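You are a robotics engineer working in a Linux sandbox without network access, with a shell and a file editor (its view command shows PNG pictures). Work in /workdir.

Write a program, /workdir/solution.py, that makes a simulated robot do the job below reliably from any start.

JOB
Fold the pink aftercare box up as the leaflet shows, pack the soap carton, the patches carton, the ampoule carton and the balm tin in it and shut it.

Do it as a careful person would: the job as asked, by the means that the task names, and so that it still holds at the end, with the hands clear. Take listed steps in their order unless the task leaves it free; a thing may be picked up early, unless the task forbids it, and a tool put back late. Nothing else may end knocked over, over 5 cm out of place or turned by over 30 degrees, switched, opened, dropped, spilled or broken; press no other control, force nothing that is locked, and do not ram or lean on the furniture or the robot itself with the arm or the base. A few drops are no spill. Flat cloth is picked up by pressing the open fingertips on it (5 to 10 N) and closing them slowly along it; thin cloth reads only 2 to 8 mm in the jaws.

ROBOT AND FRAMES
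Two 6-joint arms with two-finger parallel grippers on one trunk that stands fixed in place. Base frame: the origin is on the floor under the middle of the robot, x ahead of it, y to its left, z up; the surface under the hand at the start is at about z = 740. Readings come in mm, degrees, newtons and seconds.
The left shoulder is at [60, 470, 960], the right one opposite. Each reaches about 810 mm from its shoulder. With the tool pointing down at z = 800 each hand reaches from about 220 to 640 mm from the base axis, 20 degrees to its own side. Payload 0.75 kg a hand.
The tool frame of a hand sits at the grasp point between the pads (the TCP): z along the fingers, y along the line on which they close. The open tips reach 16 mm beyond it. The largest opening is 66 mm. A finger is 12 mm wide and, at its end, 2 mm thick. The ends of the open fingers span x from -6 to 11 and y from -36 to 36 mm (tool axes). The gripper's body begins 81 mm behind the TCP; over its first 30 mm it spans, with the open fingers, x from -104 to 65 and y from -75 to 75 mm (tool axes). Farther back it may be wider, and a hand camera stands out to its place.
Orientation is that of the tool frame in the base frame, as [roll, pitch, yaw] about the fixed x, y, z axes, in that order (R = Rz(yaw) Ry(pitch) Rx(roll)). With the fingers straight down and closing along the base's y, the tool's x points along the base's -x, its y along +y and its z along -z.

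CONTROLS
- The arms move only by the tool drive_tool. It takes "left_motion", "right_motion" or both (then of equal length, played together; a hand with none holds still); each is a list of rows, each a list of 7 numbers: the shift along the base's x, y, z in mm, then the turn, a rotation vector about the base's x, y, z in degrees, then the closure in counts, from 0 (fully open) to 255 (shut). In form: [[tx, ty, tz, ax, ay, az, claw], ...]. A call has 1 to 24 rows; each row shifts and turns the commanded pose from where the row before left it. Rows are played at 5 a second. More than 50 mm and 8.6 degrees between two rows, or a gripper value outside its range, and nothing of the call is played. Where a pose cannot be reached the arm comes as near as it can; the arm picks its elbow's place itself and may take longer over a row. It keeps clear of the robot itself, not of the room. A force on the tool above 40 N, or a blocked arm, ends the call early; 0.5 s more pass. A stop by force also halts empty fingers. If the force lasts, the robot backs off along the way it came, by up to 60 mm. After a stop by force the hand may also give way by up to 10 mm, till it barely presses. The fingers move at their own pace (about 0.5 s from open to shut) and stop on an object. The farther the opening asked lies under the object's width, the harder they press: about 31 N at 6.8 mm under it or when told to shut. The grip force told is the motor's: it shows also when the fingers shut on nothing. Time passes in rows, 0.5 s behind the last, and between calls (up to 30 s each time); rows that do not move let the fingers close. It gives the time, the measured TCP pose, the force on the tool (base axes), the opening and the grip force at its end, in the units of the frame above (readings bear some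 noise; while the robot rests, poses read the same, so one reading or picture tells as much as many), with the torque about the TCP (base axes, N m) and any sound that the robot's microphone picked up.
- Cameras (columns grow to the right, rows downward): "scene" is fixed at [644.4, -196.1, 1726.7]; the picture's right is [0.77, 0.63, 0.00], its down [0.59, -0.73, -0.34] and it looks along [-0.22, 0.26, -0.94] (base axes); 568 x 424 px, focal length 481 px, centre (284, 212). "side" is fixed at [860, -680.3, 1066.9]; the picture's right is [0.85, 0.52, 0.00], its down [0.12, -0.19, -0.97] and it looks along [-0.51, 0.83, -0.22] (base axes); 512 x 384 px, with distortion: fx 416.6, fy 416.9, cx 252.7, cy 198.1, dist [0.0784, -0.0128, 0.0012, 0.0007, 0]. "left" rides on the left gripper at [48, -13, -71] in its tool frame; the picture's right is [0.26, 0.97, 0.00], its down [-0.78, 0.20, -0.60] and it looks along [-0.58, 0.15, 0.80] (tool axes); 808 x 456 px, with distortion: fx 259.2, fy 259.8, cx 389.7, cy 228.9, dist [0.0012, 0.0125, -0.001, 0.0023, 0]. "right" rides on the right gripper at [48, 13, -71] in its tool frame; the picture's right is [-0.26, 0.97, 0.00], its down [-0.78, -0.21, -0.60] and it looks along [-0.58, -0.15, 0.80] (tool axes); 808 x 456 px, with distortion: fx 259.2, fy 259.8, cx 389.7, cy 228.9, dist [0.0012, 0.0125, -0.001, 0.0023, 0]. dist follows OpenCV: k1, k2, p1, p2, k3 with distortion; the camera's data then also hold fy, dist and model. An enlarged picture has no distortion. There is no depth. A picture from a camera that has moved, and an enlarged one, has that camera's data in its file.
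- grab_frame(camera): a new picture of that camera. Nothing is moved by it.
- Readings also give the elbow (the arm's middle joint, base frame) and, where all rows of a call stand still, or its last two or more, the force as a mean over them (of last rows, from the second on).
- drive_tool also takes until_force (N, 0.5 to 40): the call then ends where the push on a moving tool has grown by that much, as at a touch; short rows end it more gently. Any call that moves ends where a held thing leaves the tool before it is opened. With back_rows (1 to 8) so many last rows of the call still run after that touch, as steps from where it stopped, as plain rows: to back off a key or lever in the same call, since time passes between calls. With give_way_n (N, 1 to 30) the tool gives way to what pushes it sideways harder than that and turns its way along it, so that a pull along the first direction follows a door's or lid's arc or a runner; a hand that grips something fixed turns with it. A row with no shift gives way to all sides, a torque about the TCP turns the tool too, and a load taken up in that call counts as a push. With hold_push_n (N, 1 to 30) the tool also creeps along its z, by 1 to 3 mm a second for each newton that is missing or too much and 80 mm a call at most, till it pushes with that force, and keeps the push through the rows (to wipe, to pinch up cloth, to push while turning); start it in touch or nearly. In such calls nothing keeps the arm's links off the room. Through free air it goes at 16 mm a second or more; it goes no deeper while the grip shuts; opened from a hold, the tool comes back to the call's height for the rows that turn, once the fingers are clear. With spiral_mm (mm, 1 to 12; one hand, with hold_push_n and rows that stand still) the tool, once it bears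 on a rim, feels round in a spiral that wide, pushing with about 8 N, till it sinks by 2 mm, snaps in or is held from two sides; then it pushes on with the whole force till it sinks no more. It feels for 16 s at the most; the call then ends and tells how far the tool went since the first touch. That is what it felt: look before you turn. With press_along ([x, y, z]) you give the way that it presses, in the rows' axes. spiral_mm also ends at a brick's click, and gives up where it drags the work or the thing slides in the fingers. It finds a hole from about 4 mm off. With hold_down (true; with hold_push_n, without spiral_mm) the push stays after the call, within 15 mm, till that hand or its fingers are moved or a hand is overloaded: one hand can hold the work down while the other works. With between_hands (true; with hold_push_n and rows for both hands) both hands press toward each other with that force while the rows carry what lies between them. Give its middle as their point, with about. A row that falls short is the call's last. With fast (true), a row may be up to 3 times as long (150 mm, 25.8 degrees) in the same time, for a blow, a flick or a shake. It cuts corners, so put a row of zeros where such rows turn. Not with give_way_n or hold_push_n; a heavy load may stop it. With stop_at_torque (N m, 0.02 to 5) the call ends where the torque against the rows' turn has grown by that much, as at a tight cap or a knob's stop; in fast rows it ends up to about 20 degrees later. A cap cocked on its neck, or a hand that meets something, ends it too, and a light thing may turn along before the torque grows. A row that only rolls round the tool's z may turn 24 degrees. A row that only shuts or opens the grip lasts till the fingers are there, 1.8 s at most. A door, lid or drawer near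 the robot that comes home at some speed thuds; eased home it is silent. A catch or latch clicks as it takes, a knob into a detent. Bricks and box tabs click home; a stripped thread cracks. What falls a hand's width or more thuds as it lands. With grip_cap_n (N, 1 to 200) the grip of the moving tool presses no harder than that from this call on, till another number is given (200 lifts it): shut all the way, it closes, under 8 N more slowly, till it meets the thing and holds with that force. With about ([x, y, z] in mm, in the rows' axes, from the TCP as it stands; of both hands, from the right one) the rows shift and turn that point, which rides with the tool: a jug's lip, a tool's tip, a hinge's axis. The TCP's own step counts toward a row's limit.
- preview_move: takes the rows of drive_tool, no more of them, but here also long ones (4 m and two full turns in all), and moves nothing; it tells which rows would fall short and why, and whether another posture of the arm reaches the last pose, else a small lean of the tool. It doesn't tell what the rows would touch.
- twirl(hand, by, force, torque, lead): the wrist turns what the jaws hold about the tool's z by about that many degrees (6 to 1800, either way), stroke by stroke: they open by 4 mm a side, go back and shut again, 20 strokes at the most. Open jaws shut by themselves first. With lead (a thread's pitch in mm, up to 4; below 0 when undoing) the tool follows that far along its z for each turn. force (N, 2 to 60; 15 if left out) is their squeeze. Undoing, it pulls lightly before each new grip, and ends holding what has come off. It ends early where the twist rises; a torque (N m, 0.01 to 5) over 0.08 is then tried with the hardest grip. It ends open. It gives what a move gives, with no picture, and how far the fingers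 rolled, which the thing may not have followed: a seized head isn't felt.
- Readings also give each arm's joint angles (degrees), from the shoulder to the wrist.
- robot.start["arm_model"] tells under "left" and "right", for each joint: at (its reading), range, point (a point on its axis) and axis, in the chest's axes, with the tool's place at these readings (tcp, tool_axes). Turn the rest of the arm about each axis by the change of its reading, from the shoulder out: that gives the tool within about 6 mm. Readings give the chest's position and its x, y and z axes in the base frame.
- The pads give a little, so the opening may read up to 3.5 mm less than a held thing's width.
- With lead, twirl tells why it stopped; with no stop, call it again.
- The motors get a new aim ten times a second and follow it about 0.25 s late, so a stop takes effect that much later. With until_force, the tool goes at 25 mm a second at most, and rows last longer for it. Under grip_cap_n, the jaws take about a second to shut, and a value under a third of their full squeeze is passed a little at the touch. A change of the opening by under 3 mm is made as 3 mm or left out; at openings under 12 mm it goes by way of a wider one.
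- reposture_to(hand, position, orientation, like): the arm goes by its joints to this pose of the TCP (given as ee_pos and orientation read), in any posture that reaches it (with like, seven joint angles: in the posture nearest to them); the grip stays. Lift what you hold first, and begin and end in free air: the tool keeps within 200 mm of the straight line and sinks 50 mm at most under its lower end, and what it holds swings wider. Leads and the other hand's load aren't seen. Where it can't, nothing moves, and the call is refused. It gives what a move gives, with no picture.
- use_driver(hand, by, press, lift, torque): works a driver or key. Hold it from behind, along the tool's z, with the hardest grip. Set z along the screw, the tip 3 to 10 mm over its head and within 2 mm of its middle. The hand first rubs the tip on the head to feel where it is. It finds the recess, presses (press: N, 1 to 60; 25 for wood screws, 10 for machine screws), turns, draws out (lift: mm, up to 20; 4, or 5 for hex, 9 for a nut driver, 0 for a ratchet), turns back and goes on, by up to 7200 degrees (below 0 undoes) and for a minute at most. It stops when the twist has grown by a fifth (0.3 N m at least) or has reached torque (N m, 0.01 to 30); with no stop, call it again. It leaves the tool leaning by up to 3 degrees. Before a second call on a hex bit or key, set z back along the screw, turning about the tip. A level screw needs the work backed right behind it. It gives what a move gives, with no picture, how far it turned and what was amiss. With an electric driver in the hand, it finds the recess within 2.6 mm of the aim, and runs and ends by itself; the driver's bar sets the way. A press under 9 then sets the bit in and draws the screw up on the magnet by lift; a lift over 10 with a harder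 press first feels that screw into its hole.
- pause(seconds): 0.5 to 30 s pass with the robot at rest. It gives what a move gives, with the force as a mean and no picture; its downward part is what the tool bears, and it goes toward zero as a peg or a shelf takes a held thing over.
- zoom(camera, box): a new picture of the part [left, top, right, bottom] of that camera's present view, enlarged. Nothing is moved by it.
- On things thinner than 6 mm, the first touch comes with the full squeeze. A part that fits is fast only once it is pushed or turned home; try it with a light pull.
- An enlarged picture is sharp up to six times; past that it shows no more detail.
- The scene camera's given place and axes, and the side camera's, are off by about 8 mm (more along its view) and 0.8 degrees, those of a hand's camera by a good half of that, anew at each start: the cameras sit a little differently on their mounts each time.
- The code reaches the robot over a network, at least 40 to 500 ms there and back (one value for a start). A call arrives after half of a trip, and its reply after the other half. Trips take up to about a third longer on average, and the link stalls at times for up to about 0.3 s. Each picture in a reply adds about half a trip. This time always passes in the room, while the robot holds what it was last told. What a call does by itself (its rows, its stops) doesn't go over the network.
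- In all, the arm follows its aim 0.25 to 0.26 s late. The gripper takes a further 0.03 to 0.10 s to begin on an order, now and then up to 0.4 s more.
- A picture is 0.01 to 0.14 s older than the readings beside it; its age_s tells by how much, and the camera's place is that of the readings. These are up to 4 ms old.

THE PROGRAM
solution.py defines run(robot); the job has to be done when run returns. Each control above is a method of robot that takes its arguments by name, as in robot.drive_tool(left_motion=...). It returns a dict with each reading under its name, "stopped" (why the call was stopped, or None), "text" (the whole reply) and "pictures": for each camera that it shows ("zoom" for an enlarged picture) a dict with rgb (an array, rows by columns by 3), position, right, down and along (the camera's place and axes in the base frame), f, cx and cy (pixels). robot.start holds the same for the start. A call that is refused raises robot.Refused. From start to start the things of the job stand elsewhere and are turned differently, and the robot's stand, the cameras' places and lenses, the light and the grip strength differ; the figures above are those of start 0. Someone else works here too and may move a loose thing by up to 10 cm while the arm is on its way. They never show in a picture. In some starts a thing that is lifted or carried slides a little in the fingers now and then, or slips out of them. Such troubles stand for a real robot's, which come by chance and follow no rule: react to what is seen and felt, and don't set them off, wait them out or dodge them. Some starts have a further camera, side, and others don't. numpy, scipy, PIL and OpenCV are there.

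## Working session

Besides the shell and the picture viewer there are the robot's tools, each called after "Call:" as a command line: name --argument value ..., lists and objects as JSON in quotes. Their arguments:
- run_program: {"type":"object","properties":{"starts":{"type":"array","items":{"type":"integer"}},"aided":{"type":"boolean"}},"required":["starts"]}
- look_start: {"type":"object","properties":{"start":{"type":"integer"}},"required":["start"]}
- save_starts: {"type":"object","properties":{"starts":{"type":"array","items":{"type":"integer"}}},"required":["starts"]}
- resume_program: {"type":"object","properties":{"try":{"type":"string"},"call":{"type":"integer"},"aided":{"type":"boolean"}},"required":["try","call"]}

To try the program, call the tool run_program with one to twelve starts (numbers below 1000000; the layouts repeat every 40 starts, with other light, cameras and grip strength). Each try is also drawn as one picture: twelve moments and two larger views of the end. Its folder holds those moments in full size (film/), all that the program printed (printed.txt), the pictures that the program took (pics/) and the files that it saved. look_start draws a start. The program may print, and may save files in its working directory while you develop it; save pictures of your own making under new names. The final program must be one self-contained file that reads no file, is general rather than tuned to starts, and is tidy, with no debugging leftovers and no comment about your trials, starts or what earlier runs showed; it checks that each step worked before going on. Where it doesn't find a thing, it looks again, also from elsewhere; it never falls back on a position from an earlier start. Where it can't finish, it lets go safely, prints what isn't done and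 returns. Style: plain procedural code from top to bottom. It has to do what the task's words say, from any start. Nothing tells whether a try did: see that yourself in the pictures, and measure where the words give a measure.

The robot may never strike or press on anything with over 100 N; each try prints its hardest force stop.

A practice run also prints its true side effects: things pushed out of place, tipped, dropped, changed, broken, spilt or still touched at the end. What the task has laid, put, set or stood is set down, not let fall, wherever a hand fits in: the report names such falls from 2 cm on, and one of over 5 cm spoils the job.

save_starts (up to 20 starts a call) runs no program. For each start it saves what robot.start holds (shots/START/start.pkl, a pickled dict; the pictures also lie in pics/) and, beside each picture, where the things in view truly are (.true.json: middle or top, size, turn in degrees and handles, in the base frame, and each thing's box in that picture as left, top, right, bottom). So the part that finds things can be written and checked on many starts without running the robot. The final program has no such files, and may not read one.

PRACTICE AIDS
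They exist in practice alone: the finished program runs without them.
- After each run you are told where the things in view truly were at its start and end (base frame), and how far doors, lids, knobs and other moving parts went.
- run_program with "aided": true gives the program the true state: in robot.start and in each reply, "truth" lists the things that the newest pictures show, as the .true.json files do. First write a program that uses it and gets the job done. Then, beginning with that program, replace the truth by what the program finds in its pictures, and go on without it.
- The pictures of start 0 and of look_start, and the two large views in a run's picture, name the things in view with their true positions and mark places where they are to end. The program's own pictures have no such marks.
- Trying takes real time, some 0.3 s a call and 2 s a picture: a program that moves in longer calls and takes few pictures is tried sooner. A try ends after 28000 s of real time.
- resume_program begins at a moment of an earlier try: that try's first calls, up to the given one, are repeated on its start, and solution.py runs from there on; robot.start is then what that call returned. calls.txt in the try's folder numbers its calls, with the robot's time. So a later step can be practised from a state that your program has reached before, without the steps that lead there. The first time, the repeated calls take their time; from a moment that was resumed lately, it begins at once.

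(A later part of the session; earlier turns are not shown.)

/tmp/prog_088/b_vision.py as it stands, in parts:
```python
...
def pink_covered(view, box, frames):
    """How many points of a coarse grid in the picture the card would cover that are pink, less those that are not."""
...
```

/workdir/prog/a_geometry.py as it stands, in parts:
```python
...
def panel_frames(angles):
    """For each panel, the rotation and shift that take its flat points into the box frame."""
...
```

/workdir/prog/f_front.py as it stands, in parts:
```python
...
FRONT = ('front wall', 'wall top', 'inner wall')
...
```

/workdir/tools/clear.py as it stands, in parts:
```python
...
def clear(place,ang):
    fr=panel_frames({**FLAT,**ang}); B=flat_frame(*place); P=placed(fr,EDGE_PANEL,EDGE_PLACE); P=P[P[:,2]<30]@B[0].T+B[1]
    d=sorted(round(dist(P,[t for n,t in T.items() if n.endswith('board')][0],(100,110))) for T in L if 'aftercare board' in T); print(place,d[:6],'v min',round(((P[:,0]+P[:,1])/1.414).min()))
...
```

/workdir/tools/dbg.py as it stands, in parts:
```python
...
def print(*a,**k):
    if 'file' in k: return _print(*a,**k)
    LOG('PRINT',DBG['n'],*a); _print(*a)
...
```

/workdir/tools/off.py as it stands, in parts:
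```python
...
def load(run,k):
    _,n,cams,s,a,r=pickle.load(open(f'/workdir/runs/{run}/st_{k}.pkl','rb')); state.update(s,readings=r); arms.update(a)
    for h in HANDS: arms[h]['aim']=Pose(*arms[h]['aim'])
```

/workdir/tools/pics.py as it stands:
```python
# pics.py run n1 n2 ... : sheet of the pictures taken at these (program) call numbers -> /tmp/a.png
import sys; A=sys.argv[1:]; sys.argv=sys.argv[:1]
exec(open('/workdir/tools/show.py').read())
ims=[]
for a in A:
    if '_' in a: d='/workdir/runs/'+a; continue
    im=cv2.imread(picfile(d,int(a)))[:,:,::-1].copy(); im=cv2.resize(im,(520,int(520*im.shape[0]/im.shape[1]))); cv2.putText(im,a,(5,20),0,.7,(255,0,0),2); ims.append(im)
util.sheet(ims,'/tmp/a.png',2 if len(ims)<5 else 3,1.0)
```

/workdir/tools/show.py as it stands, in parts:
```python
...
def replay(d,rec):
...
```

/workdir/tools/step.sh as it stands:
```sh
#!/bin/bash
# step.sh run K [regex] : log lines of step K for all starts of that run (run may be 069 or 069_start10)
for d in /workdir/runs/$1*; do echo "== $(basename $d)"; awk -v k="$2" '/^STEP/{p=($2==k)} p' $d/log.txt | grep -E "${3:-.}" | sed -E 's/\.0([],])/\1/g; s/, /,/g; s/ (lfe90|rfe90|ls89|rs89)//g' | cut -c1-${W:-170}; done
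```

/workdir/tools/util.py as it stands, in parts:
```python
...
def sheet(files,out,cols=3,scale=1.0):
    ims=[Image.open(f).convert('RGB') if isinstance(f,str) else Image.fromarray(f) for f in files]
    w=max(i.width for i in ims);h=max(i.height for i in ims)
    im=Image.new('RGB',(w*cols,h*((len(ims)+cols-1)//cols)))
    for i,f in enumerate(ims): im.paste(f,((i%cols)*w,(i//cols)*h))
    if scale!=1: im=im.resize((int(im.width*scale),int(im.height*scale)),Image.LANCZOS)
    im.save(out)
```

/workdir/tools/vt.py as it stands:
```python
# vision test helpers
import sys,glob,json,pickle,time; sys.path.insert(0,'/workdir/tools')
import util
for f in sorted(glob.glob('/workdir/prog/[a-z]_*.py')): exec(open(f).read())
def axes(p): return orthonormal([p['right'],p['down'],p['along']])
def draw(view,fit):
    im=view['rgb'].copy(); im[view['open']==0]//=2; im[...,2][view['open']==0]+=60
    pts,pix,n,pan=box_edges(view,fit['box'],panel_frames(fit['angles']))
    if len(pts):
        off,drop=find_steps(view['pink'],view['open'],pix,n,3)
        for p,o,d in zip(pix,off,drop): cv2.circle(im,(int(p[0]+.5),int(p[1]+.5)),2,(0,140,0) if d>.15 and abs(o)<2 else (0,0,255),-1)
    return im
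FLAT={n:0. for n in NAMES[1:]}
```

```bash
cd /workdir && tools/step.sh 098_start120 7 | sed -n 25,48p | cut -c1-130; python tools/pics.py 098_start120 418 463 525; cat prog/b_vision.py
```

```text
   ~ bend_panel 535 rbe85 lbe87 [362,87,-20,0]
   bend_panel 538 right wing 33.5 153.0 ->  
 look 541 fold_flat l  direct 145/0.82/0.5 [366,85,-20] err [4,-2,0] nudge 0.1 rw=52(0)
   ~ bend_panel 551 rbe85 lbe87 iw97 [365,86,-20,0]
   bend_panel 554 right wing 32.3 151.7 ->  
 look 557 fold_flat l  direct 147/0.81/0.5 [369,83,-20] err [4,-3,-0] nudge 0.1 rw=52(0)
   ~ bend_panel 567 rbe85 lbe87 iw97 [367,85,-20,0]
   bend_panel 570 right wing 32.4 152.0 ->  
 look 573 fold_flat l  direct 145/0.82/0.5 [371,82,-20] err [4,-3,-0] nudge 0.1 rw=54(0)
  TEXT 580 ['stopped in row 3 (left hand): the force on the tool passed its limit at 40 N (the readings are from after the stop); 
PRINT 580 Could not crease the wings: stopped in row 3 (left hand): the force on the tool passed its limit at 40 N (the readings a
 look 591 find_box l  direct 170/0.85/0.8 [365,86,-20] err [0,1,-1] nudge 0.3 rw=46(nan)
 look 595 fold_flat l  direct 179/0.84/0.4 [368,81,-19] err [3,-4,0] nudge 0.0 rw=1(0)
   shut_on_edge 600 right wing 7 -> 49.3 
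   catch_edge 604 right wing 7 ->  
 look 607 fold_flat l  direct 150/0.84/0.6 [373,80,-19] err [4,-3,-0] nudge 0.0 rw=7(7)
   shut_on_edge 612 right wing 7 -> 47.8 
   ~ catch_edge 615 rw59 rbe85 lbe87 [370,80,-18,0]
   catch_edge 617 right wing 7 ->  
 look 621 hold_front r   116/0.97/1.3 [371,80,-17] err [1,-0,-0] nudge 0.1 
 look 632 fold_flat l  direct 176/0.88/0.4 [365,90,-18] err [3,-3,1] nudge 0.0 rw=27(31)
   ~ bend_panel 643 rw132 rbe85 lbe87 [362,93,-19,0]
   bend_panel 646 right wing 20.8 124.5 ->  
 look 649 fold_flat l  direct 160/0.86/0.5 [364,91,-18] err [3,-2,1] nudge 0.1 rw=77(77)

# ---------------------------------------------------------------- pictures

def to_pixels(view, points):
    """Where points given in the camera's axes show, and whether they lie within the picture."""
    depth = np.maximum(points[..., 2], 1.0)
    x, y = np.clip(points[..., 0] / depth, -3, 3), np.clip(points[..., 1] / depth, -3, 3)
    k1, k2, p1, p2, k3 = view['dist']
    r2 = x * x + y * y
    radial = 1 + r2 * (k1 + r2 * (k2 + r2 * k3))
    u = view['f'] * (x * radial + 2 * p1 * x * y + p2 * (r2 + 2 * x * x)) + view['cx']
    v = view['fy'] * (y * radial + 2 * p2 * x * y + p1 * (r2 + 2 * y * y)) + view['cy']
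    height, width = view['rgb'].shape[:2]
    inside = (points[..., 2] > 15) & (r2 < 3.6) & (u > 3) & (u < width - 4) & (v > 3) & (v < height - 4)
    return np.stack([u, v], -1), inside


def to_rays(view, pixels):
    matrix = np.array([[view['f'], 0, view['cx']], [0, view['fy'], view['cy']], [0, 0, 1]])
    xy = cv2.undistortPoints(np.asarray(pixels, float).reshape(-1, 1, 2), matrix, view['dist'])[:, 0]
    return np.c_[xy, np.ones(len(xy))]


def sample(image, pixels):
    return map_coordinates(image, [pixels[..., 1], pixels[..., 0]], order=1, mode='nearest')


def make_view(picture, R, t):
    """A picture with its camera's axes and place, and the maps that the fits work on."""
    view = dict(rgb=picture['rgb'], R=R, t=t, f=picture['f'], fy=picture.get('fy', picture['f']),
                cx=picture['cx'], cy=picture['cy'], dist=np.array(picture.get('dist', [0.0] * 5), float))
    smooth = cv2.GaussianBlur(picture['rgb'].astype(np.float32), (0, 0), 0.8)
    red, green, blue = np.moveaxis(smooth, 2, 0)
    view['light'] = light = smooth.max(2)
    # red clips first in a bright picture; on card and wood alike it lies a third above green
    red = np.maximum(red, green * (1 + np.clip(np.minimum(red - 246, (256 - green) / 3) / 20, 0, 0.33)) * (red > 246))
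    # about 0.7 for the card, lit or shaded, and about 0 for wood and greys
    colour = red - smooth.min(2)
    view['pink'] = np.clip((red + blue - 2 * green) / (colour + 15), 0, 0.8) * (blue < red)
    view['card'] = np.clip((view['pink'] - 0.35) / 0.15, -1, 1)
    view['open'] = np.ones_like(light)
    # the robot's own dark parts hide what is behind them
    dark = (light < 0.48 * np.percentile(light, 85)) & (cv2.blur(colour, (5, 5)) < 0.3 * light + 4)
    hide(view, cv2.morphologyEx(dark.astype(np.uint8), cv2.MORPH_OPEN, np.ones((9, 9), np.uint8)))
    # what is burnt out to white may be anything
    hide(view, cv2.morphologyEx((smooth.min(2) > 243).astype(np.uint8), cv2.MORPH_OPEN, np.ones((5, 5), np.uint8)))
    return view


def hide(view, mask):
    """Takes these pixels, and a margin round them, out of the fits."""
    view['open'] *= 1 - cv2.dilate(mask, np.ones((7, 7), np.uint8))
    view['card'] *= view['open']


def find_steps(image, valid, pixels, normals, reach):
    """Along each normal, the offset and the size of the best drop in the image within the reach."""
    s = np.arange(-reach - 1.5, reach + 1.6, 0.5)
    line = pixels[:, None] + normals[:, None] * s[:, None]
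    value, usable = sample(image, line), sample(valid, line) > 0.99
    drop = np.maximum(value[:, :-6] - value[:, 6:], 0) * (usable[:, :-6] & usable[:, 6:])
    s = s[3:-3]
    best = np.argmax(drop * (1 - 0.5 * (s / reach) ** 2), 1)
    weight = drop ** 2 * np.exp(-0.5 * ((s - s[best][:, None]) / 1.5) ** 2) + 1e-12
    return (weight * s).sum(1) / weight.sum(1), drop[np.arange(len(best)), best]


def edge_normals(view, points, along, outward):
    """Pixels of edge points (camera axes), whether they show, and the edges' normals in the picture."""
    pixels, inside = to_pixels(view, points)
    tangent = to_pixels(view, points + 0.5 * along)[0] - pixels
    normals = tangent[:, ::-1] * (1, -1) / (np.linalg.norm(tangent, axis=1)[:, None] + 1e-9)
    side = ((to_pixels(view, points + 0.5 * outward)[0] - pixels) * normals).sum(1)
    return pixels, inside, normals * np.sign(side)[:, None]


def normal_gradient(view, points, normals):
    """How far an edge shifts in the picture, across itself, per mm that its point moves."""
    pixels = to_pixels(view, points)[0]
    return np.stack([((to_pixels(view, points + 0.1 * step)[0] - pixels) * normals).sum(1) * 10
                     for step in np.eye(3)], 1)


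def robust_step(J, offset, weight, reach, stiffness, moved):
    """The step that best explains the edges' offsets, heeding outliers little, with a pull back to the start.

    Returns it with its information matrix and what is left of each offset.
    """
    step = np.zeros(len(moved))
    for k in range(5):
        heed = weight / (1 + ((offset - J @ step) / max(0.8, reach / (1 + k))) ** 2)
        information = J.T @ (J * heed[:, None]) + np.diag(stiffness)
        step = np.linalg.solve(information, J.T @ (heed * offset) - stiffness * moved)
    return step, information, offset - J @ step


# ---------------------------------------------------------------- seeing the box

def camera_in(box, view):
    return box[0].T @ view['R'], (view['t'] - box[1]) @ box[0]


def box_edges(view, box, frames):
    """The edge points at which pink should give way to something else in this view."""
    R, eye = camera_in(box, view)
    face = frames[0][EDGE_PANEL, :, 2]
    outward = np.einsum('nij,nj->ni', frames[0][EDGE_PANEL], EDGE_NORMAL)
    points = placed(frames, EDGE_PANEL, EDGE_PLACE)
    sight = eye - points
    sight /= np.linalg.norm(sight, axis=1)[:, None]
    facing = (sight * face).sum(1)
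    points = points + face * np.sign(facing)[:, None] * CARD / 2
    pixels, inside, normals = edge_normals(view, (points - eye) @ R, np.cross(face, outward) @ R, outward @ R)
    keep = inside & (np.abs(facing) > 0.12) & (sample(view['open'], pixels) > 0.99)
    # once the inner wall hangs down, it covers the front ears
    if frames[0][NAMES.index('inner wall'), 2, 1] > 0.9:
        keep &= np.array(['front ear' not in name for name in NAMES])[EDGE_PANEL]
    if not keep.any():
        return points[keep], pixels[keep], normals[keep], EDGE_PANEL[keep]
    points, pixels, normals, panel = points[keep], pixels[keep], normals[keep], EDGE_PANEL[keep]
    cut_shows = (EDGE_CUT & ((sight * outward).sum(1) > 0.4))[keep]
    within = first_hit(frames, eye, to_rays(view, pixels - 2 * normals) @ R.T)
    beyond = first_hit(frames, eye, to_rays(view, pixels + 5 * normals) @ R.T)
    keep = (within == panel) & ((beyond < 0) | cut_shows)
    return points[keep], pixels[keep], normals[keep], panel[keep]


def search_box(view, box, angles, shift, turn, unsure=()):
    """The box frame, within this shift and turn on the table, that best matches the pink.

    Panels that move with the unsure creases are left out.
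    """
    frames = panel_frames(angles)
    sure = ~MOVES_WITH[:, [NAMES.index(name) for name in unsure]].any(1)
    faces = placed(frames, FACE_PANEL, FACE_PLACE)[sure[FACE_PANEL]]
    rim = placed(frames, EDGE_PANEL, EDGE_PLACE + 6 * EDGE_NORMAL)[sure[EDGE_PANEL]][::2]
    centre = faces.mean(0) * (1, 1, 0)
    for step, thin in ((12, 3), (5, 1), (2, 1)):
        R, eye = camera_in(box, view)
        clear = rim[first_hit(frames, eye, rim - eye) < 0]
        points = np.vstack([faces, clear])[::thin]
        sign = np.r_[np.ones(len(faces)), -np.ones(len(clear))][::thin]
        card = cv2.GaussianBlur(view['card'], (0, 0), step / 3)
        offsets = np.arange(-(shift // step), shift // step + 1) * step
        shifts = np.array([(x, y, 0) for x in offsets for y in offsets], float)
        best = (-np.inf, None, None)
        for yaw in np.arange(-(turn // (step / 2.5)), turn // (step / 2.5) + 1) * step / 2.5:
            moved = (points - centre) @ turned(UP, yaw).T + centre
            pixels, inside = to_pixels(view, ((moved - eye) @ R)[None] + (shifts @ R)[:, None])
            pixels = (pixels * inside[..., None] + 0.5).astype(int)
            match = card[pixels[..., 1], pixels[..., 0]] * inside * sign
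            score = np.where(match < 0, 3 * match, match).sum(1)
            score -= 0.3 * np.minimum(np.linalg.norm(shifts, axis=1) + 2.5 * abs(yaw), 30) / thin
            if score.max() > best[0]:
                best = (score.max(), yaw, shifts[score.argmax()])
        spin = turned(UP, best[1])
        box = (box[0] @ spin, box[1] + box[0] @ (best[2] + centre - spin @ centre))
        shift, turn = step + 3, step / 2.5 + 1.3
    return box


def pink_covered(view, box, frames):
    """How many points of a coarse grid in the picture the card would cover that are pink, less those that are not."""
    if 'grid' not in view:
        height, width = view['card'].shape
        v, u = np.mgrid[4:height:7, 4:width:7].reshape(2, -1)
        known = view['open'][v, u] > 0
        view['grid'] = to_rays(view, np.c_[u, v][known]), view['card'][v, u][known]
    rays, card = view['grid']
    R, eye = camera_in(box, view)
    return card[first_hit(frames, eye, rays @ R.T) >= 0].sum()


def fit_box(view, box, angles, doubt, sway):
    """Fits the box frame and the creases to the card's edges.

    doubt gives the spread of each crease that may be fitted, sway that of the frame's height and tilt.
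    Returns the frame, the angles, their spreads and the number and share of the edge points found.
    """
    names = list(doubt)
    index = [NAMES.index(name) for name in names]
    angles, (R, t) = dict(angles), box
    stiffness = 1 / np.array([8, 8, sway[0], sway[1], sway[1], 3] + [doubt[name] for name in names]) ** 2
    moved = np.zeros(len(stiffness))
    for reach in (20, 14, 9, 6, 4, 3, 3) if sway[0] > 5 else (10, 7, 4, 3, 3):
        frames = panel_frames(angles)
        points, pixels, normals, panel = box_edges(view, (R, t), frames)
        if len(points) < 10:
            return dict(box=(R, t), angles=angles, spread=dict(doubt), found=0, share=0.0, sure=np.inf, score=-np.inf)
        offset, drop = find_steps(view['pink'], view['open'], pixels, normals, reach)
        R_camera, eye = camera_in((R, t), view)
        gradient = normal_gradient(view, (points - eye) @ R_camera, normals) @ R_camera.T
        columns = [gradient, np.radians(np.cross(points, gradient))]
        for name, j in zip(names, index):
            lever = points - frames[0][j] @ [*PANELS[name][1], 0] - frames[1][j]
            swing = np.cross(frames[0][j] @ CREASE_AXIS[name], lever)
            columns.append((np.radians((swing * gradient).sum(1)) * MOVES_WITH[panel, j])[:, None])
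        step, information, miss = robust_step(np.hstack(columns), offset, 0.25 * (drop > 0.15), reach, stiffness, moved)
        moved += step
        R, t = R @ rotation(np.radians(step[3:6])), t + R @ step[:3]
        for name, change in zip(names, step[6:]):
            angles[name] += change
    covariance = np.linalg.inv(information)
    spread = np.sqrt(np.diag(covariance))
    found = (drop > 0.15) & (np.abs(miss) < 2)
    score = (np.where(found, 1 - 0.25 * miss ** 2, -1).sum() + pink_covered(view, (R, t), panel_frames(angles))
             - 0.5 * stiffness @ moved ** 2)
    return dict(box=(R, t), angles=angles, spread=dict(zip(names, spread[6:])), found=int(found.sum()),
                share=found.mean(), sure=max(spread[0], spread[1]), covariance=covariance[:6, :6], score=score)
```

View /tmp/a.png

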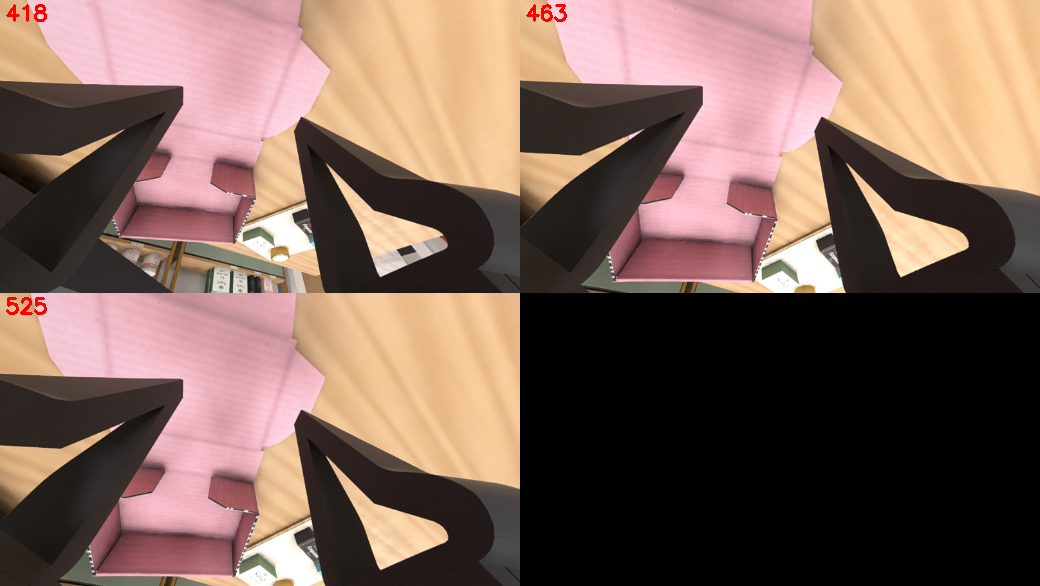

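```bash
cd /workdir && cat tools/show.py; cat tools/evalv.py; cat tools/off.py
```

```text
# show.py run_dir n1 n2 ... : replays looks offline with the present vision code -> /tmp/a.png
exec(open('/workdir/tools/vt.py').read())
SHORT={n:''.join(w[0] for w in n.split()) for n in NAMES[1:]}; SHORT.update(lid='lid',flap='fl')
def picfile(d,n):
    calls=[int(l.split()[0]) for l in open(d+'/calls.txt') if l.split()[-1] in('grab_frame','zoom')]
    files=sorted((f for f in glob.glob(d+'/pics/*.png') if '/000_' not in f),key=lambda f:int(f.split('/')[-1].split('_')[0]))
    return files[calls.index(n)-len(calls)]
def replay(d,rec):
    rec['readings']={'right_grip_force':0,'right_gripper_width':66,**rec['readings']}
    h=rec['hand']; pic=util.load(picfile(d,rec['n'])); got={}
    class Rb:
        def grab_frame(s,camera): return {'pictures':{camera:pic}}
        def pause(s,seconds): return {**rec['readings'],'text':'','stopped':None}
    state.update(clicks=0,guesses=(),robot=Rb(),readings=rec['readings'],box=rec['box'],angles=dict(rec['angles']),estimate=rec['estimate'].copy(),covariance=rec['covariance'].copy(),calibrated=rec['calibrated'])
    arms['right']=dict(holds=None); arms[h]=dict(model=rec['model'],mount=rec['mount'],holds=h=='right' and rec['readings']['right_grip_force']>4); g=globals(); sb=g['see_box']
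    def spy(view,*a): got['view']=view; got.setdefault('fits',[]).append(sb(view,*a)); return got['fits'][-1]
    g['see_box']=spy; G=rec['doubt']
    if isinstance(G,dict): G=[x for k,s in G.items() for x in around(k,s)]
    rec['doubt']={k:1 for x in G for k in x}
    try: ok=look(h,G,rec['still'])
    finally: g['see_box']=sb
    fit=got['fits'][-1 if ok else 0]; T=rec['truth']; b=T.get('box'); A=fit['angles']
    err=np.array([*(state['box'][1][:2]-b['centre'][:2]),yaw_of(state['box'][0])-b['yaw']]) if b and ok else np.zeros(3)
    line=f"{d[-11:]} {rec['n']} {h[0]} {'ok' if ok else 'FAIL'} {len(got['fits'])} {fit['found']}/{fit['share']:.2f}/{fit['sure']:.1f} err {err.round(1).tolist()} "+' '.join(f"{SHORT[k]}={A[k]:.0f}({T.get(k,np.nan):.0f})~{fit['spread'][k]:.1f}" for k in A if k in rec['doubt'] or abs(A[k]-T.get(k,A[k]))>5)
    return ok,got['view'],fit,err,line
if __name__=='__main__' and len(sys.argv)>1:
    ims=[]
    for a in sys.argv[1:]:
        if '_' in a: d='/workdir/runs/'+a; L={r['n']:r for r in pickle.load(open(d+'/looks.pkl','rb'))}; continue
        ok,v,fit,err,line=replay(d,L[int(a)]); print(line); ims.append(draw(v,fit))
    util.sheet(ims,'/tmp/a.png',2 if len(ims)<5 else 3,1.0 if len(ims)<5 else 0.66)
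# evalv.py run_dir ... : replays all looks with doubt; priors of undoubted creases are set to the truth
import sys; ARGS=sys.argv[1:]; sys.argv=sys.argv[:1]
exec(open('/workdir/tools/show.py').read())
from multiprocessing import Pool
def job(a):
    d,rec=a; t=time.time()
    ok,v,fit,err,line=replay(d,rec); T=rec['truth']
    e=max([abs(fit['angles'][k]-T[k]) for k in rec['doubt'] if k in T] or [0])
    return ok,e,np.abs(err[:2]).max(),line,time.time()-t
jobs=[]
for a in ARGS:
    for d in sorted(glob.glob('/workdir/runs/'+a+'*')):
        last={}
        for r in pickle.load(open(d+'/looks.pkl','rb')):
            last.update({k:v for k,v in r['truth'].items() if k in SHORT})
            if r['calibrated'] and r['doubt']:
                if d.endswith('056_start5') and r['n']>505: r['angles']['flap']=72.; r['truth'].setdefault('flap',72.)
                if d.endswith('056_start5') and 520<r['n']<575: r['truth'].setdefault('lid',0.); r['angles'].update({'lid':0.,'back wall':0.})
                if d.endswith('056_start5') and 575<r['n']<645: r['angles'].update({'lid':14.,'back wall':18.})
                if d.endswith('056_start5') and 645<r['n']: r['angles'].update({'lid':16.,'back wall':35.})
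                if d.endswith('056_start5') and r['n'] in(489,502): r['angles']['flap']=20.;  r['doubt']={'flap':60}
                jobs.append((d,r))
with Pool(2) as p: out=p.map(job,jobs)
for ok,e,pe,line,t in out:
    if not ok or e>4.5 or pe>5.5: print(line[6:])
print(len(out),'fail',sum(not o[0] for o in out),'rms angle',np.sqrt(np.mean([o[1]**2 for o in out if o[0]])).round(1),'time',np.mean([o[4] for o in out]).round(1))
# exec this, then load(run,k): program state of a step, offline
import sys,glob,pickle,numpy as np
for f_ in sorted(glob.glob('/workdir/prog/[a-z]_*.py')): exec(open(f_).read())
np.set_printoptions(precision=2,suppress=True,linewidth=200)
def load(run,k):
    _,n,cams,s,a,r=pickle.load(open(f'/workdir/runs/{run}/st_{k}.pkl','rb')); state.update(s,readings=r); arms.update(a)
    for h in HANDS: arms[h]['aim']=Pose(*arms[h]['aim'])
```

```bash
cd /workdir && python tools/show.py 098_start120 418 595 098_start115 437 098_start116 $(tools/step.sh 098_start116 7 | grep -m1 look | awk '{print $2}'); tools/step.sh 098_start120 6 | cut -c1-150; tools/step.sh 098_start120 5 | cut -c1-200 | tail -22
```

```text
98_start120 418 l ok 2 153/0.83/0.7 err [5.4, -1.0, 1.0] rw=2(0)~1.9
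98_start120 595 l ok 2 179/0.84/0.4 err [3.1, -3.6, 0.0] rw=1(0)~2.0
98_start115 437 l ok 1 204/0.89/0.4 err [4.5, -6.4, 0.3] rw=22(32)~4.0
98_start116 412 l ok 1 201/0.96/0.6 err [8.8, -2.1, 0.2] rw=3(0)~2.0
== 098_start120
STEP 6 fold the back ears in call 378 t 777
 look 382 hold_front r   95/0.96/1.4 [372,101,-30] err [1,-2,1] nudge 0.0 
 look 390 fold_ear l   147/0.97/1.1 [357,91,-19] err [2,-6,0] nudge 0.2 lbe=-0(-0)
   ~ fold_ear 395 lbe149 fw90 iw97 wt83 [355,97,-19,3]
 look 399 fold_ear l   171/0.98/0.8 [354,92,-19] err [-1,-5,0] nudge 0.1 lbe=86(87)
 look 402 fold_ear l   176/0.96/1.0 [355,89,-19] err [-0,-8,-0] nudge 0.1 rbe=0(-0)
   ~ fold_ear 407 rbe146 fw90 iw97 wt83 bw-2 lbe87 [354,97,-19,3]
 look 411 fold_ear l   196/0.98/0.8 [357,90,-19] err [3,-7,0] nudge 0.3 rbe=84(85)
== 098_start120
STEP 5 roll the front wall in call 266 t 530
 look 270 slide_blank l   111/1.00/1.3 [387,126,-31] err [1,-3,0] nudge 0.0 
   slide_blank 275 ->  
 look 278 arrange l   119/0.99/1.1 [372,98,-30] err [3,-3,1] nudge 0.1 
 look 282 pin l   156/0.99/0.8 [371,97,-31] err [2,-4,0] nudge 0.3 
 look 287 fold_front r   137/0.94/1.1 [375,98,-31] err [1,-0,0] nudge 0.1 ls=76(76) rs=77(77) lfe=78(76) rfe=78(77) fw=-1(nan) wt=4(nan) iw=41(44)
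   ~ lift_front 293 iw44 bw2 rfe77 fw51 ls76 rs77 lfe76 [374,98,-31,2]
 look 297 fold_front r   138/0.97/1.2 [376,97,-31] err [2,-1,0] nudge 0.1 ls=76(76) rs=76(nan) lfe=78(77) rfe=79(77) fw=26(nan) wt=4(1) iw=41(44)
PRINT 313 Could not roll the front wall in: the inner wall meets resistance
 look 324 find_box l   232/0.94/0.7 [372,99,-30] err [2,-2,1] nudge 0.1 ls=73(74) rs=75(75) lfe=78(77) rfe=78(77) fw=46(49) wt=5(-1) iw=43(44)
 look 328 pin l   149/0.99/0.8 [372,96,-30] err [2,-5,1] nudge 0.3 
 look 333 fold_front r   154/0.97/1.1 [371,100,-30] err [1,-1,1] nudge 0.1 ls=76(74) rs=74(75) lfe=79(nan) rfe=79(77) fw=49(49) wt=4(-1) iw=40(44)
   roll_front 348 ->  
 look 353 press_tabs_home l   222/0.95/0.4 [372,98,-30] err [0,-5,1] nudge 0.3 
   land_on_ridge 356 left -61 -> -60 
   land_on_ridge 367 left -61.5 -> -60.5 
  TEXT 370 ['heard: click,click']
   ~ press_tabs_home 373 iw96 fw90 wt84 [372,103,-30,0]
   press_tabs_home 375 ->  
 look 378 fold_front r   108/0.94/1.8 [374,102,-30] err [3,-1,1] nudge 0.1 ls=89(89) rs=90(89) lfe=89(90) rfe=89(90) fw=90(90) wt=84(83) iw=96(96)
```

View /tmp/a.png

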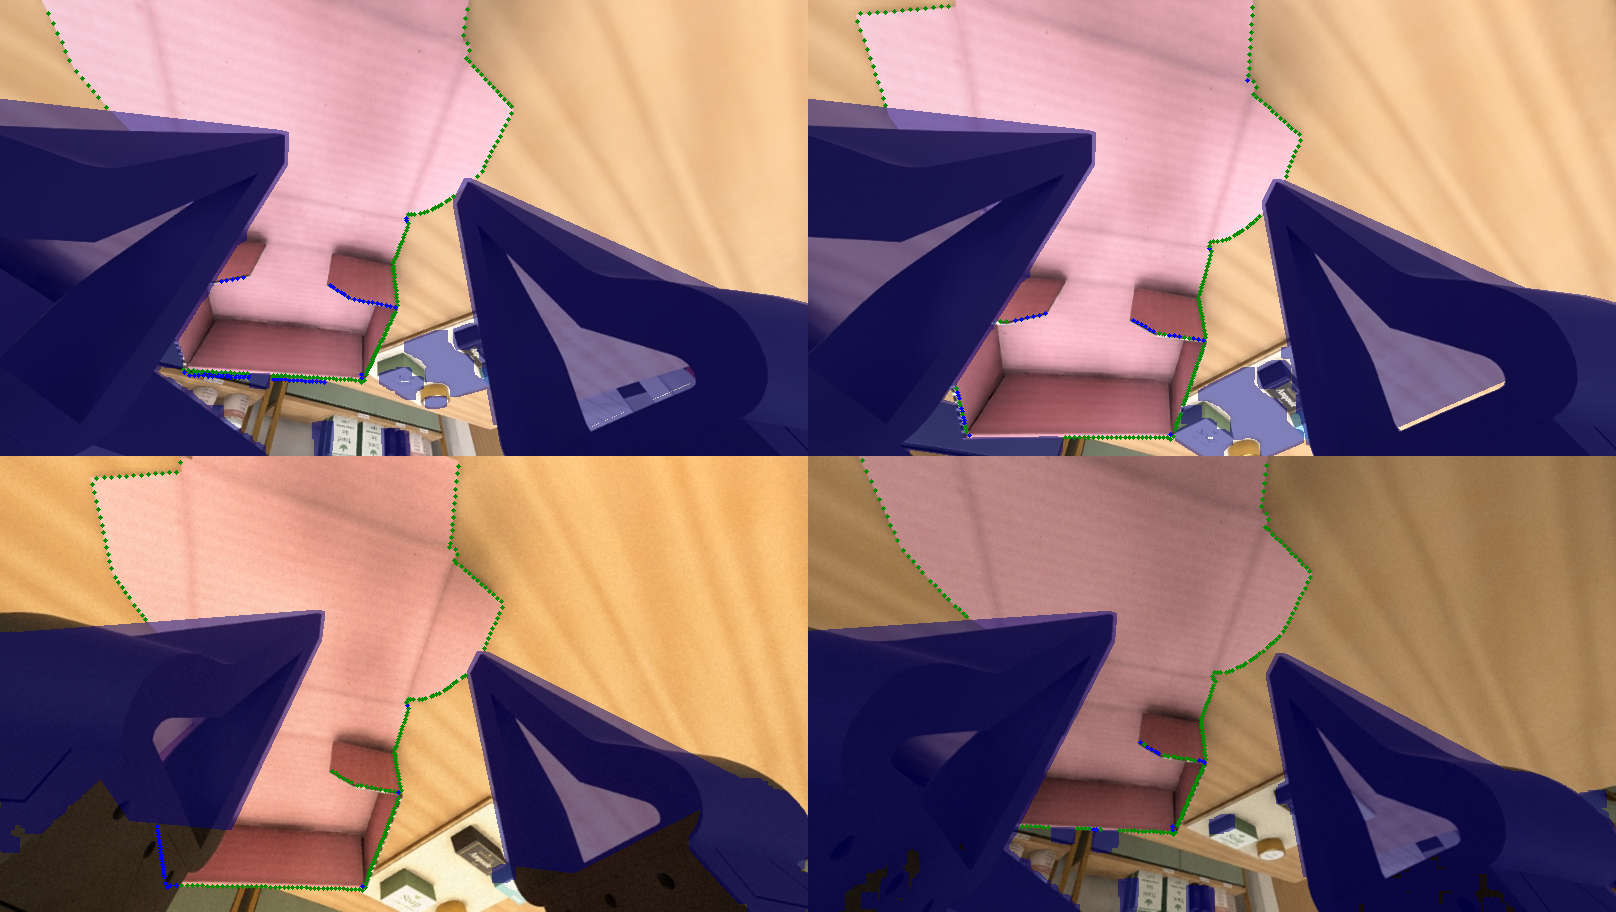

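```bash
cd /workdir && cat > /tmp/c.py <<'E'
import sys; AR=sys.argv[1:]; sys.argv=sys.argv[:1]
exec(open('/workdir/tools/show.py').read())
d='/workdir/runs/'+AR[0]; L={r['n']:r for r in pickle.load(open(d+'/looks.pkl','rb'))}
_fb=fit_box; F=[]
def fit_box(view,box,angles,doubt,sway):
    f=_fb(view,box,angles,doubt,sway); F.append(f); A=f['angles']
    print(round(angles['right wing']),'->',round(A['right wing']),'found',f['found'],'of',round(f['found']/f['share']),'cover',round(pink_covered(view,f['box'],panel_frames(A))),'score',round(f['score']),[round(A[k],1) for k in FRONT],f['box'][1].round(1)); return f
ims=[]
for n in AR[1:]:
    F.clear(); ok,v,fit,err,line=replay(d,L[int(n)]); print(line); ims+=[draw(v,max(F,key=lambda f:f['score'])),draw(v,min(F,key=lambda f:f['angles']['right wing']))]
util.sheet(ims,'/tmp/a.png',2,1.0)
E
python /tmp/c.py 098_start120 418 463
```

```text
0 -> 1 found 153 of 179 cover 1947 score 2068 [np.float64(89.5), np.float64(83.7), np.float64(96.0)] [355.9  88.2 741.9]
0 -> 1 found 153 of 179 cover 1947 score 2068 [np.float64(89.5), np.float64(83.7), np.float64(96.0)] [355.9  88.2 741.9]
10 -> 2 found 153 of 179 cover 1946 score 2066 [np.float64(89.6), np.float64(83.7), np.float64(96.0)] [355.9  88.3 742. ]
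20 -> 4 found 152 of 179 cover 1945 score 2058 [np.float64(89.5), np.float64(83.7), np.float64(96.0)] [356.   88.2 741.9]
30 -> 32 found 179 of 217 cover 1941 score 2042 [np.float64(87.7), np.float64(81.9), np.float64(95.7)] [356.7  87.4 740.1]
40 -> 48 found 138 of 177 cover 1941 score 2029 [np.float64(89.4), np.float64(83.7), np.float64(96.0)] [356.4  88.8 742.1]
50 -> 52 found 182 of 217 cover 1950 score 2065 [np.float64(88.2), np.float64(81.9), np.float64(95.7)] [356.4  89.1 741.1]
60 -> 53 found 177 of 215 cover 1947 score 2056 [np.float64(88.3), np.float64(82.0), np.float64(95.7)] [356.5  89.3 741.3]
70 -> 67 found 212 of 252 cover 1936 score 2070 [np.float64(88.1), np.float64(81.7), np.float64(95.6)] [357.1  90.4 741.2]
80 -> 69 found 211 of 254 cover 1936 score 2065 [np.float64(87.8), np.float64(81.7), np.float64(95.6)] [357.2  90.4 741.1]
0 -> 0 found 158 of 198 cover 1949 score 2058 [np.float64(88.7), np.float64(82.8), np.float64(95.8)] [356.   88.1 741.4]
0 -> 0 found 158 of 198 cover 1949 score 2058 [np.float64(88.7), np.float64(82.8), np.float64(95.8)] [356.   88.1 741.4]
10 -> 2 found 153 of 185 cover 1947 score 2061 [np.float64(89.4), np.float64(83.6), np.float64(95.9)] [355.9  88.2 741.8]
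20 -> 4 found 153 of 190 cover 1946 score 2050 [np.float64(89.3), np.float64(83.4), np.float64(95.9)] [356.   88.2 741.7]
30 -> 32 found 174 of 213 cover 1939 score 2036 [np.float64(87.8), np.float64(82.0), np.float64(95.7)] [356.7  87.4 740.2]
40 -> 48 found 140 of 193 cover 1942 score 2016 [np.float64(88.8), np.float64(83.1), np.float64(95.9)] [356.5  88.7 741.7]
50 -> 52 found 148 of 197 cover 1943 score 2029 [np.float64(88.8), np.float64(82.8), np.float64(95.8)] [356.4  89.2 741.9]
60 -> 53 found 177 of 215 cover 1947 score 2056 [np.float64(88.3), np.float64(82.0), np.float64(95.7)] [356.5  89.3 741.3]
70 -> 66 found 140 of 178 cover 1924 score 2012 [np.float64(89.7), np.float64(83.8), np.float64(96.0)] [356.7  90.8 743.2]
80 -> 69 found 137 of 179 cover 1921 score 2001 [np.float64(89.8), np.float64(83.8), np.float64(96.0)] [356.6  91.  743.3]
98_start120 418 l ok 2 153/0.83/0.7 err [5.4, -1.0, 1.0] rw=2(0)~1.9
90 -> 71 found 141 of 178 cover 2264 score 2351 [np.float64(86.1), np.float64(80.6), np.float64(95.4)] [358.   88.2 740.7]
50 -> 52 found 138 of 177 cover 2283 score 2376 [np.float64(86.1), np.float64(80.4), np.float64(95.4)] [357.5  87.2 740.2]
60 -> 53 found 140 of 178 cover 2283 score 2377 [np.float64(86.1), np.float64(80.5), np.float64(95.4)] [357.6  87.1 740.1]
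70 -> 60 found 134 of 178 cover 2278 score 2359 [np.float64(86.1), np.float64(80.4), np.float64(95.4)] [357.6  87.5 740.3]
80 -> 68 found 143 of 177 cover 2268 score 2364 [np.float64(86.1), np.float64(80.6), np.float64(95.4)] [357.9  88.1 740.6]
90 -> 71 found 141 of 178 cover 2264 score 2351 [np.float64(86.1), np.float64(80.6), np.float64(95.4)] [358.   88.2 740.7]
100 -> 83 found 125 of 180 cover 2228 score 2287 [np.float64(86.3), np.float64(80.6), np.float64(95.4)] [358.2  88.9 741. ]
110 -> 110 found 116 of 150 cover 2161 score 2238 [np.float64(86.2), np.float64(80.6), np.float64(95.4)] [357.8  87.7 740.4]
120 -> 120 found 118 of 199 cover 2161 score 2194 [np.float64(86.1), np.float64(80.3), np.float64(95.4)] [357.7  87.5 740.3]
130 -> 130 found 119 of 199 cover 2161 score 2195 [np.float64(86.1), np.float64(80.3), np.float64(95.4)] [357.7  87.5 740.2]
90 -> 71 found 142 of 186 cover 2264 score 2344 [np.float64(86.2), np.float64(80.3), np.float64(95.4)] [358.   88.2 740.6]
50 -> 52 found 139 of 175 cover 2283 score 2380 [np.float64(86.1), np.float64(80.5), np.float64(95.4)] [357.5  87.2 740.2]
60 -> 53 found 141 of 177 cover 2283 score 2380 [np.float64(86.1), np.float64(80.5), np.float64(95.4)] [357.6  87.1 740.2]
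70 -> 65 found 146 of 177 cover 2272 score 2376 [np.float64(86.1), np.float64(80.6), np.float64(95.4)] [357.8  88.  740.6]
80 -> 68 found 145 of 181 cover 2268 score 2362 [np.float64(86.2), np.float64(80.4), np.float64(95.4)] [357.8  88.1 740.6]
90 -> 71 found 142 of 186 cover 2264 score 2344 [np.float64(86.2), np.float64(80.3), np.float64(95.4)] [358.   88.2 740.6]
100 -> 82 found 127 of 191 cover 2232 score 2281 [np.float64(86.0), np.float64(80.2), np.float64(95.4)] [358.2  88.8 740.7]
110 -> 110 found 117 of 156 cover 2160 score 2234 [np.float64(86.2), np.float64(80.3), np.float64(95.4)] [357.8  87.7 740.3]
120 -> 120 found 119 of 200 cover 2161 score 2195 [np.float64(86.1), np.float64(80.3), np.float64(95.4)] [357.7  87.5 740.2]
130 -> 130 found 119 of 201 cover 2161 score 2193 [np.float64(86.1), np.float64(80.2), np.float64(95.4)] [357.7  87.5 740.2]
98_start120 463 l ok 2 141/0.80/0.5 err [4.0, -3.3, 0.7] rw=53(0)~1.7
```

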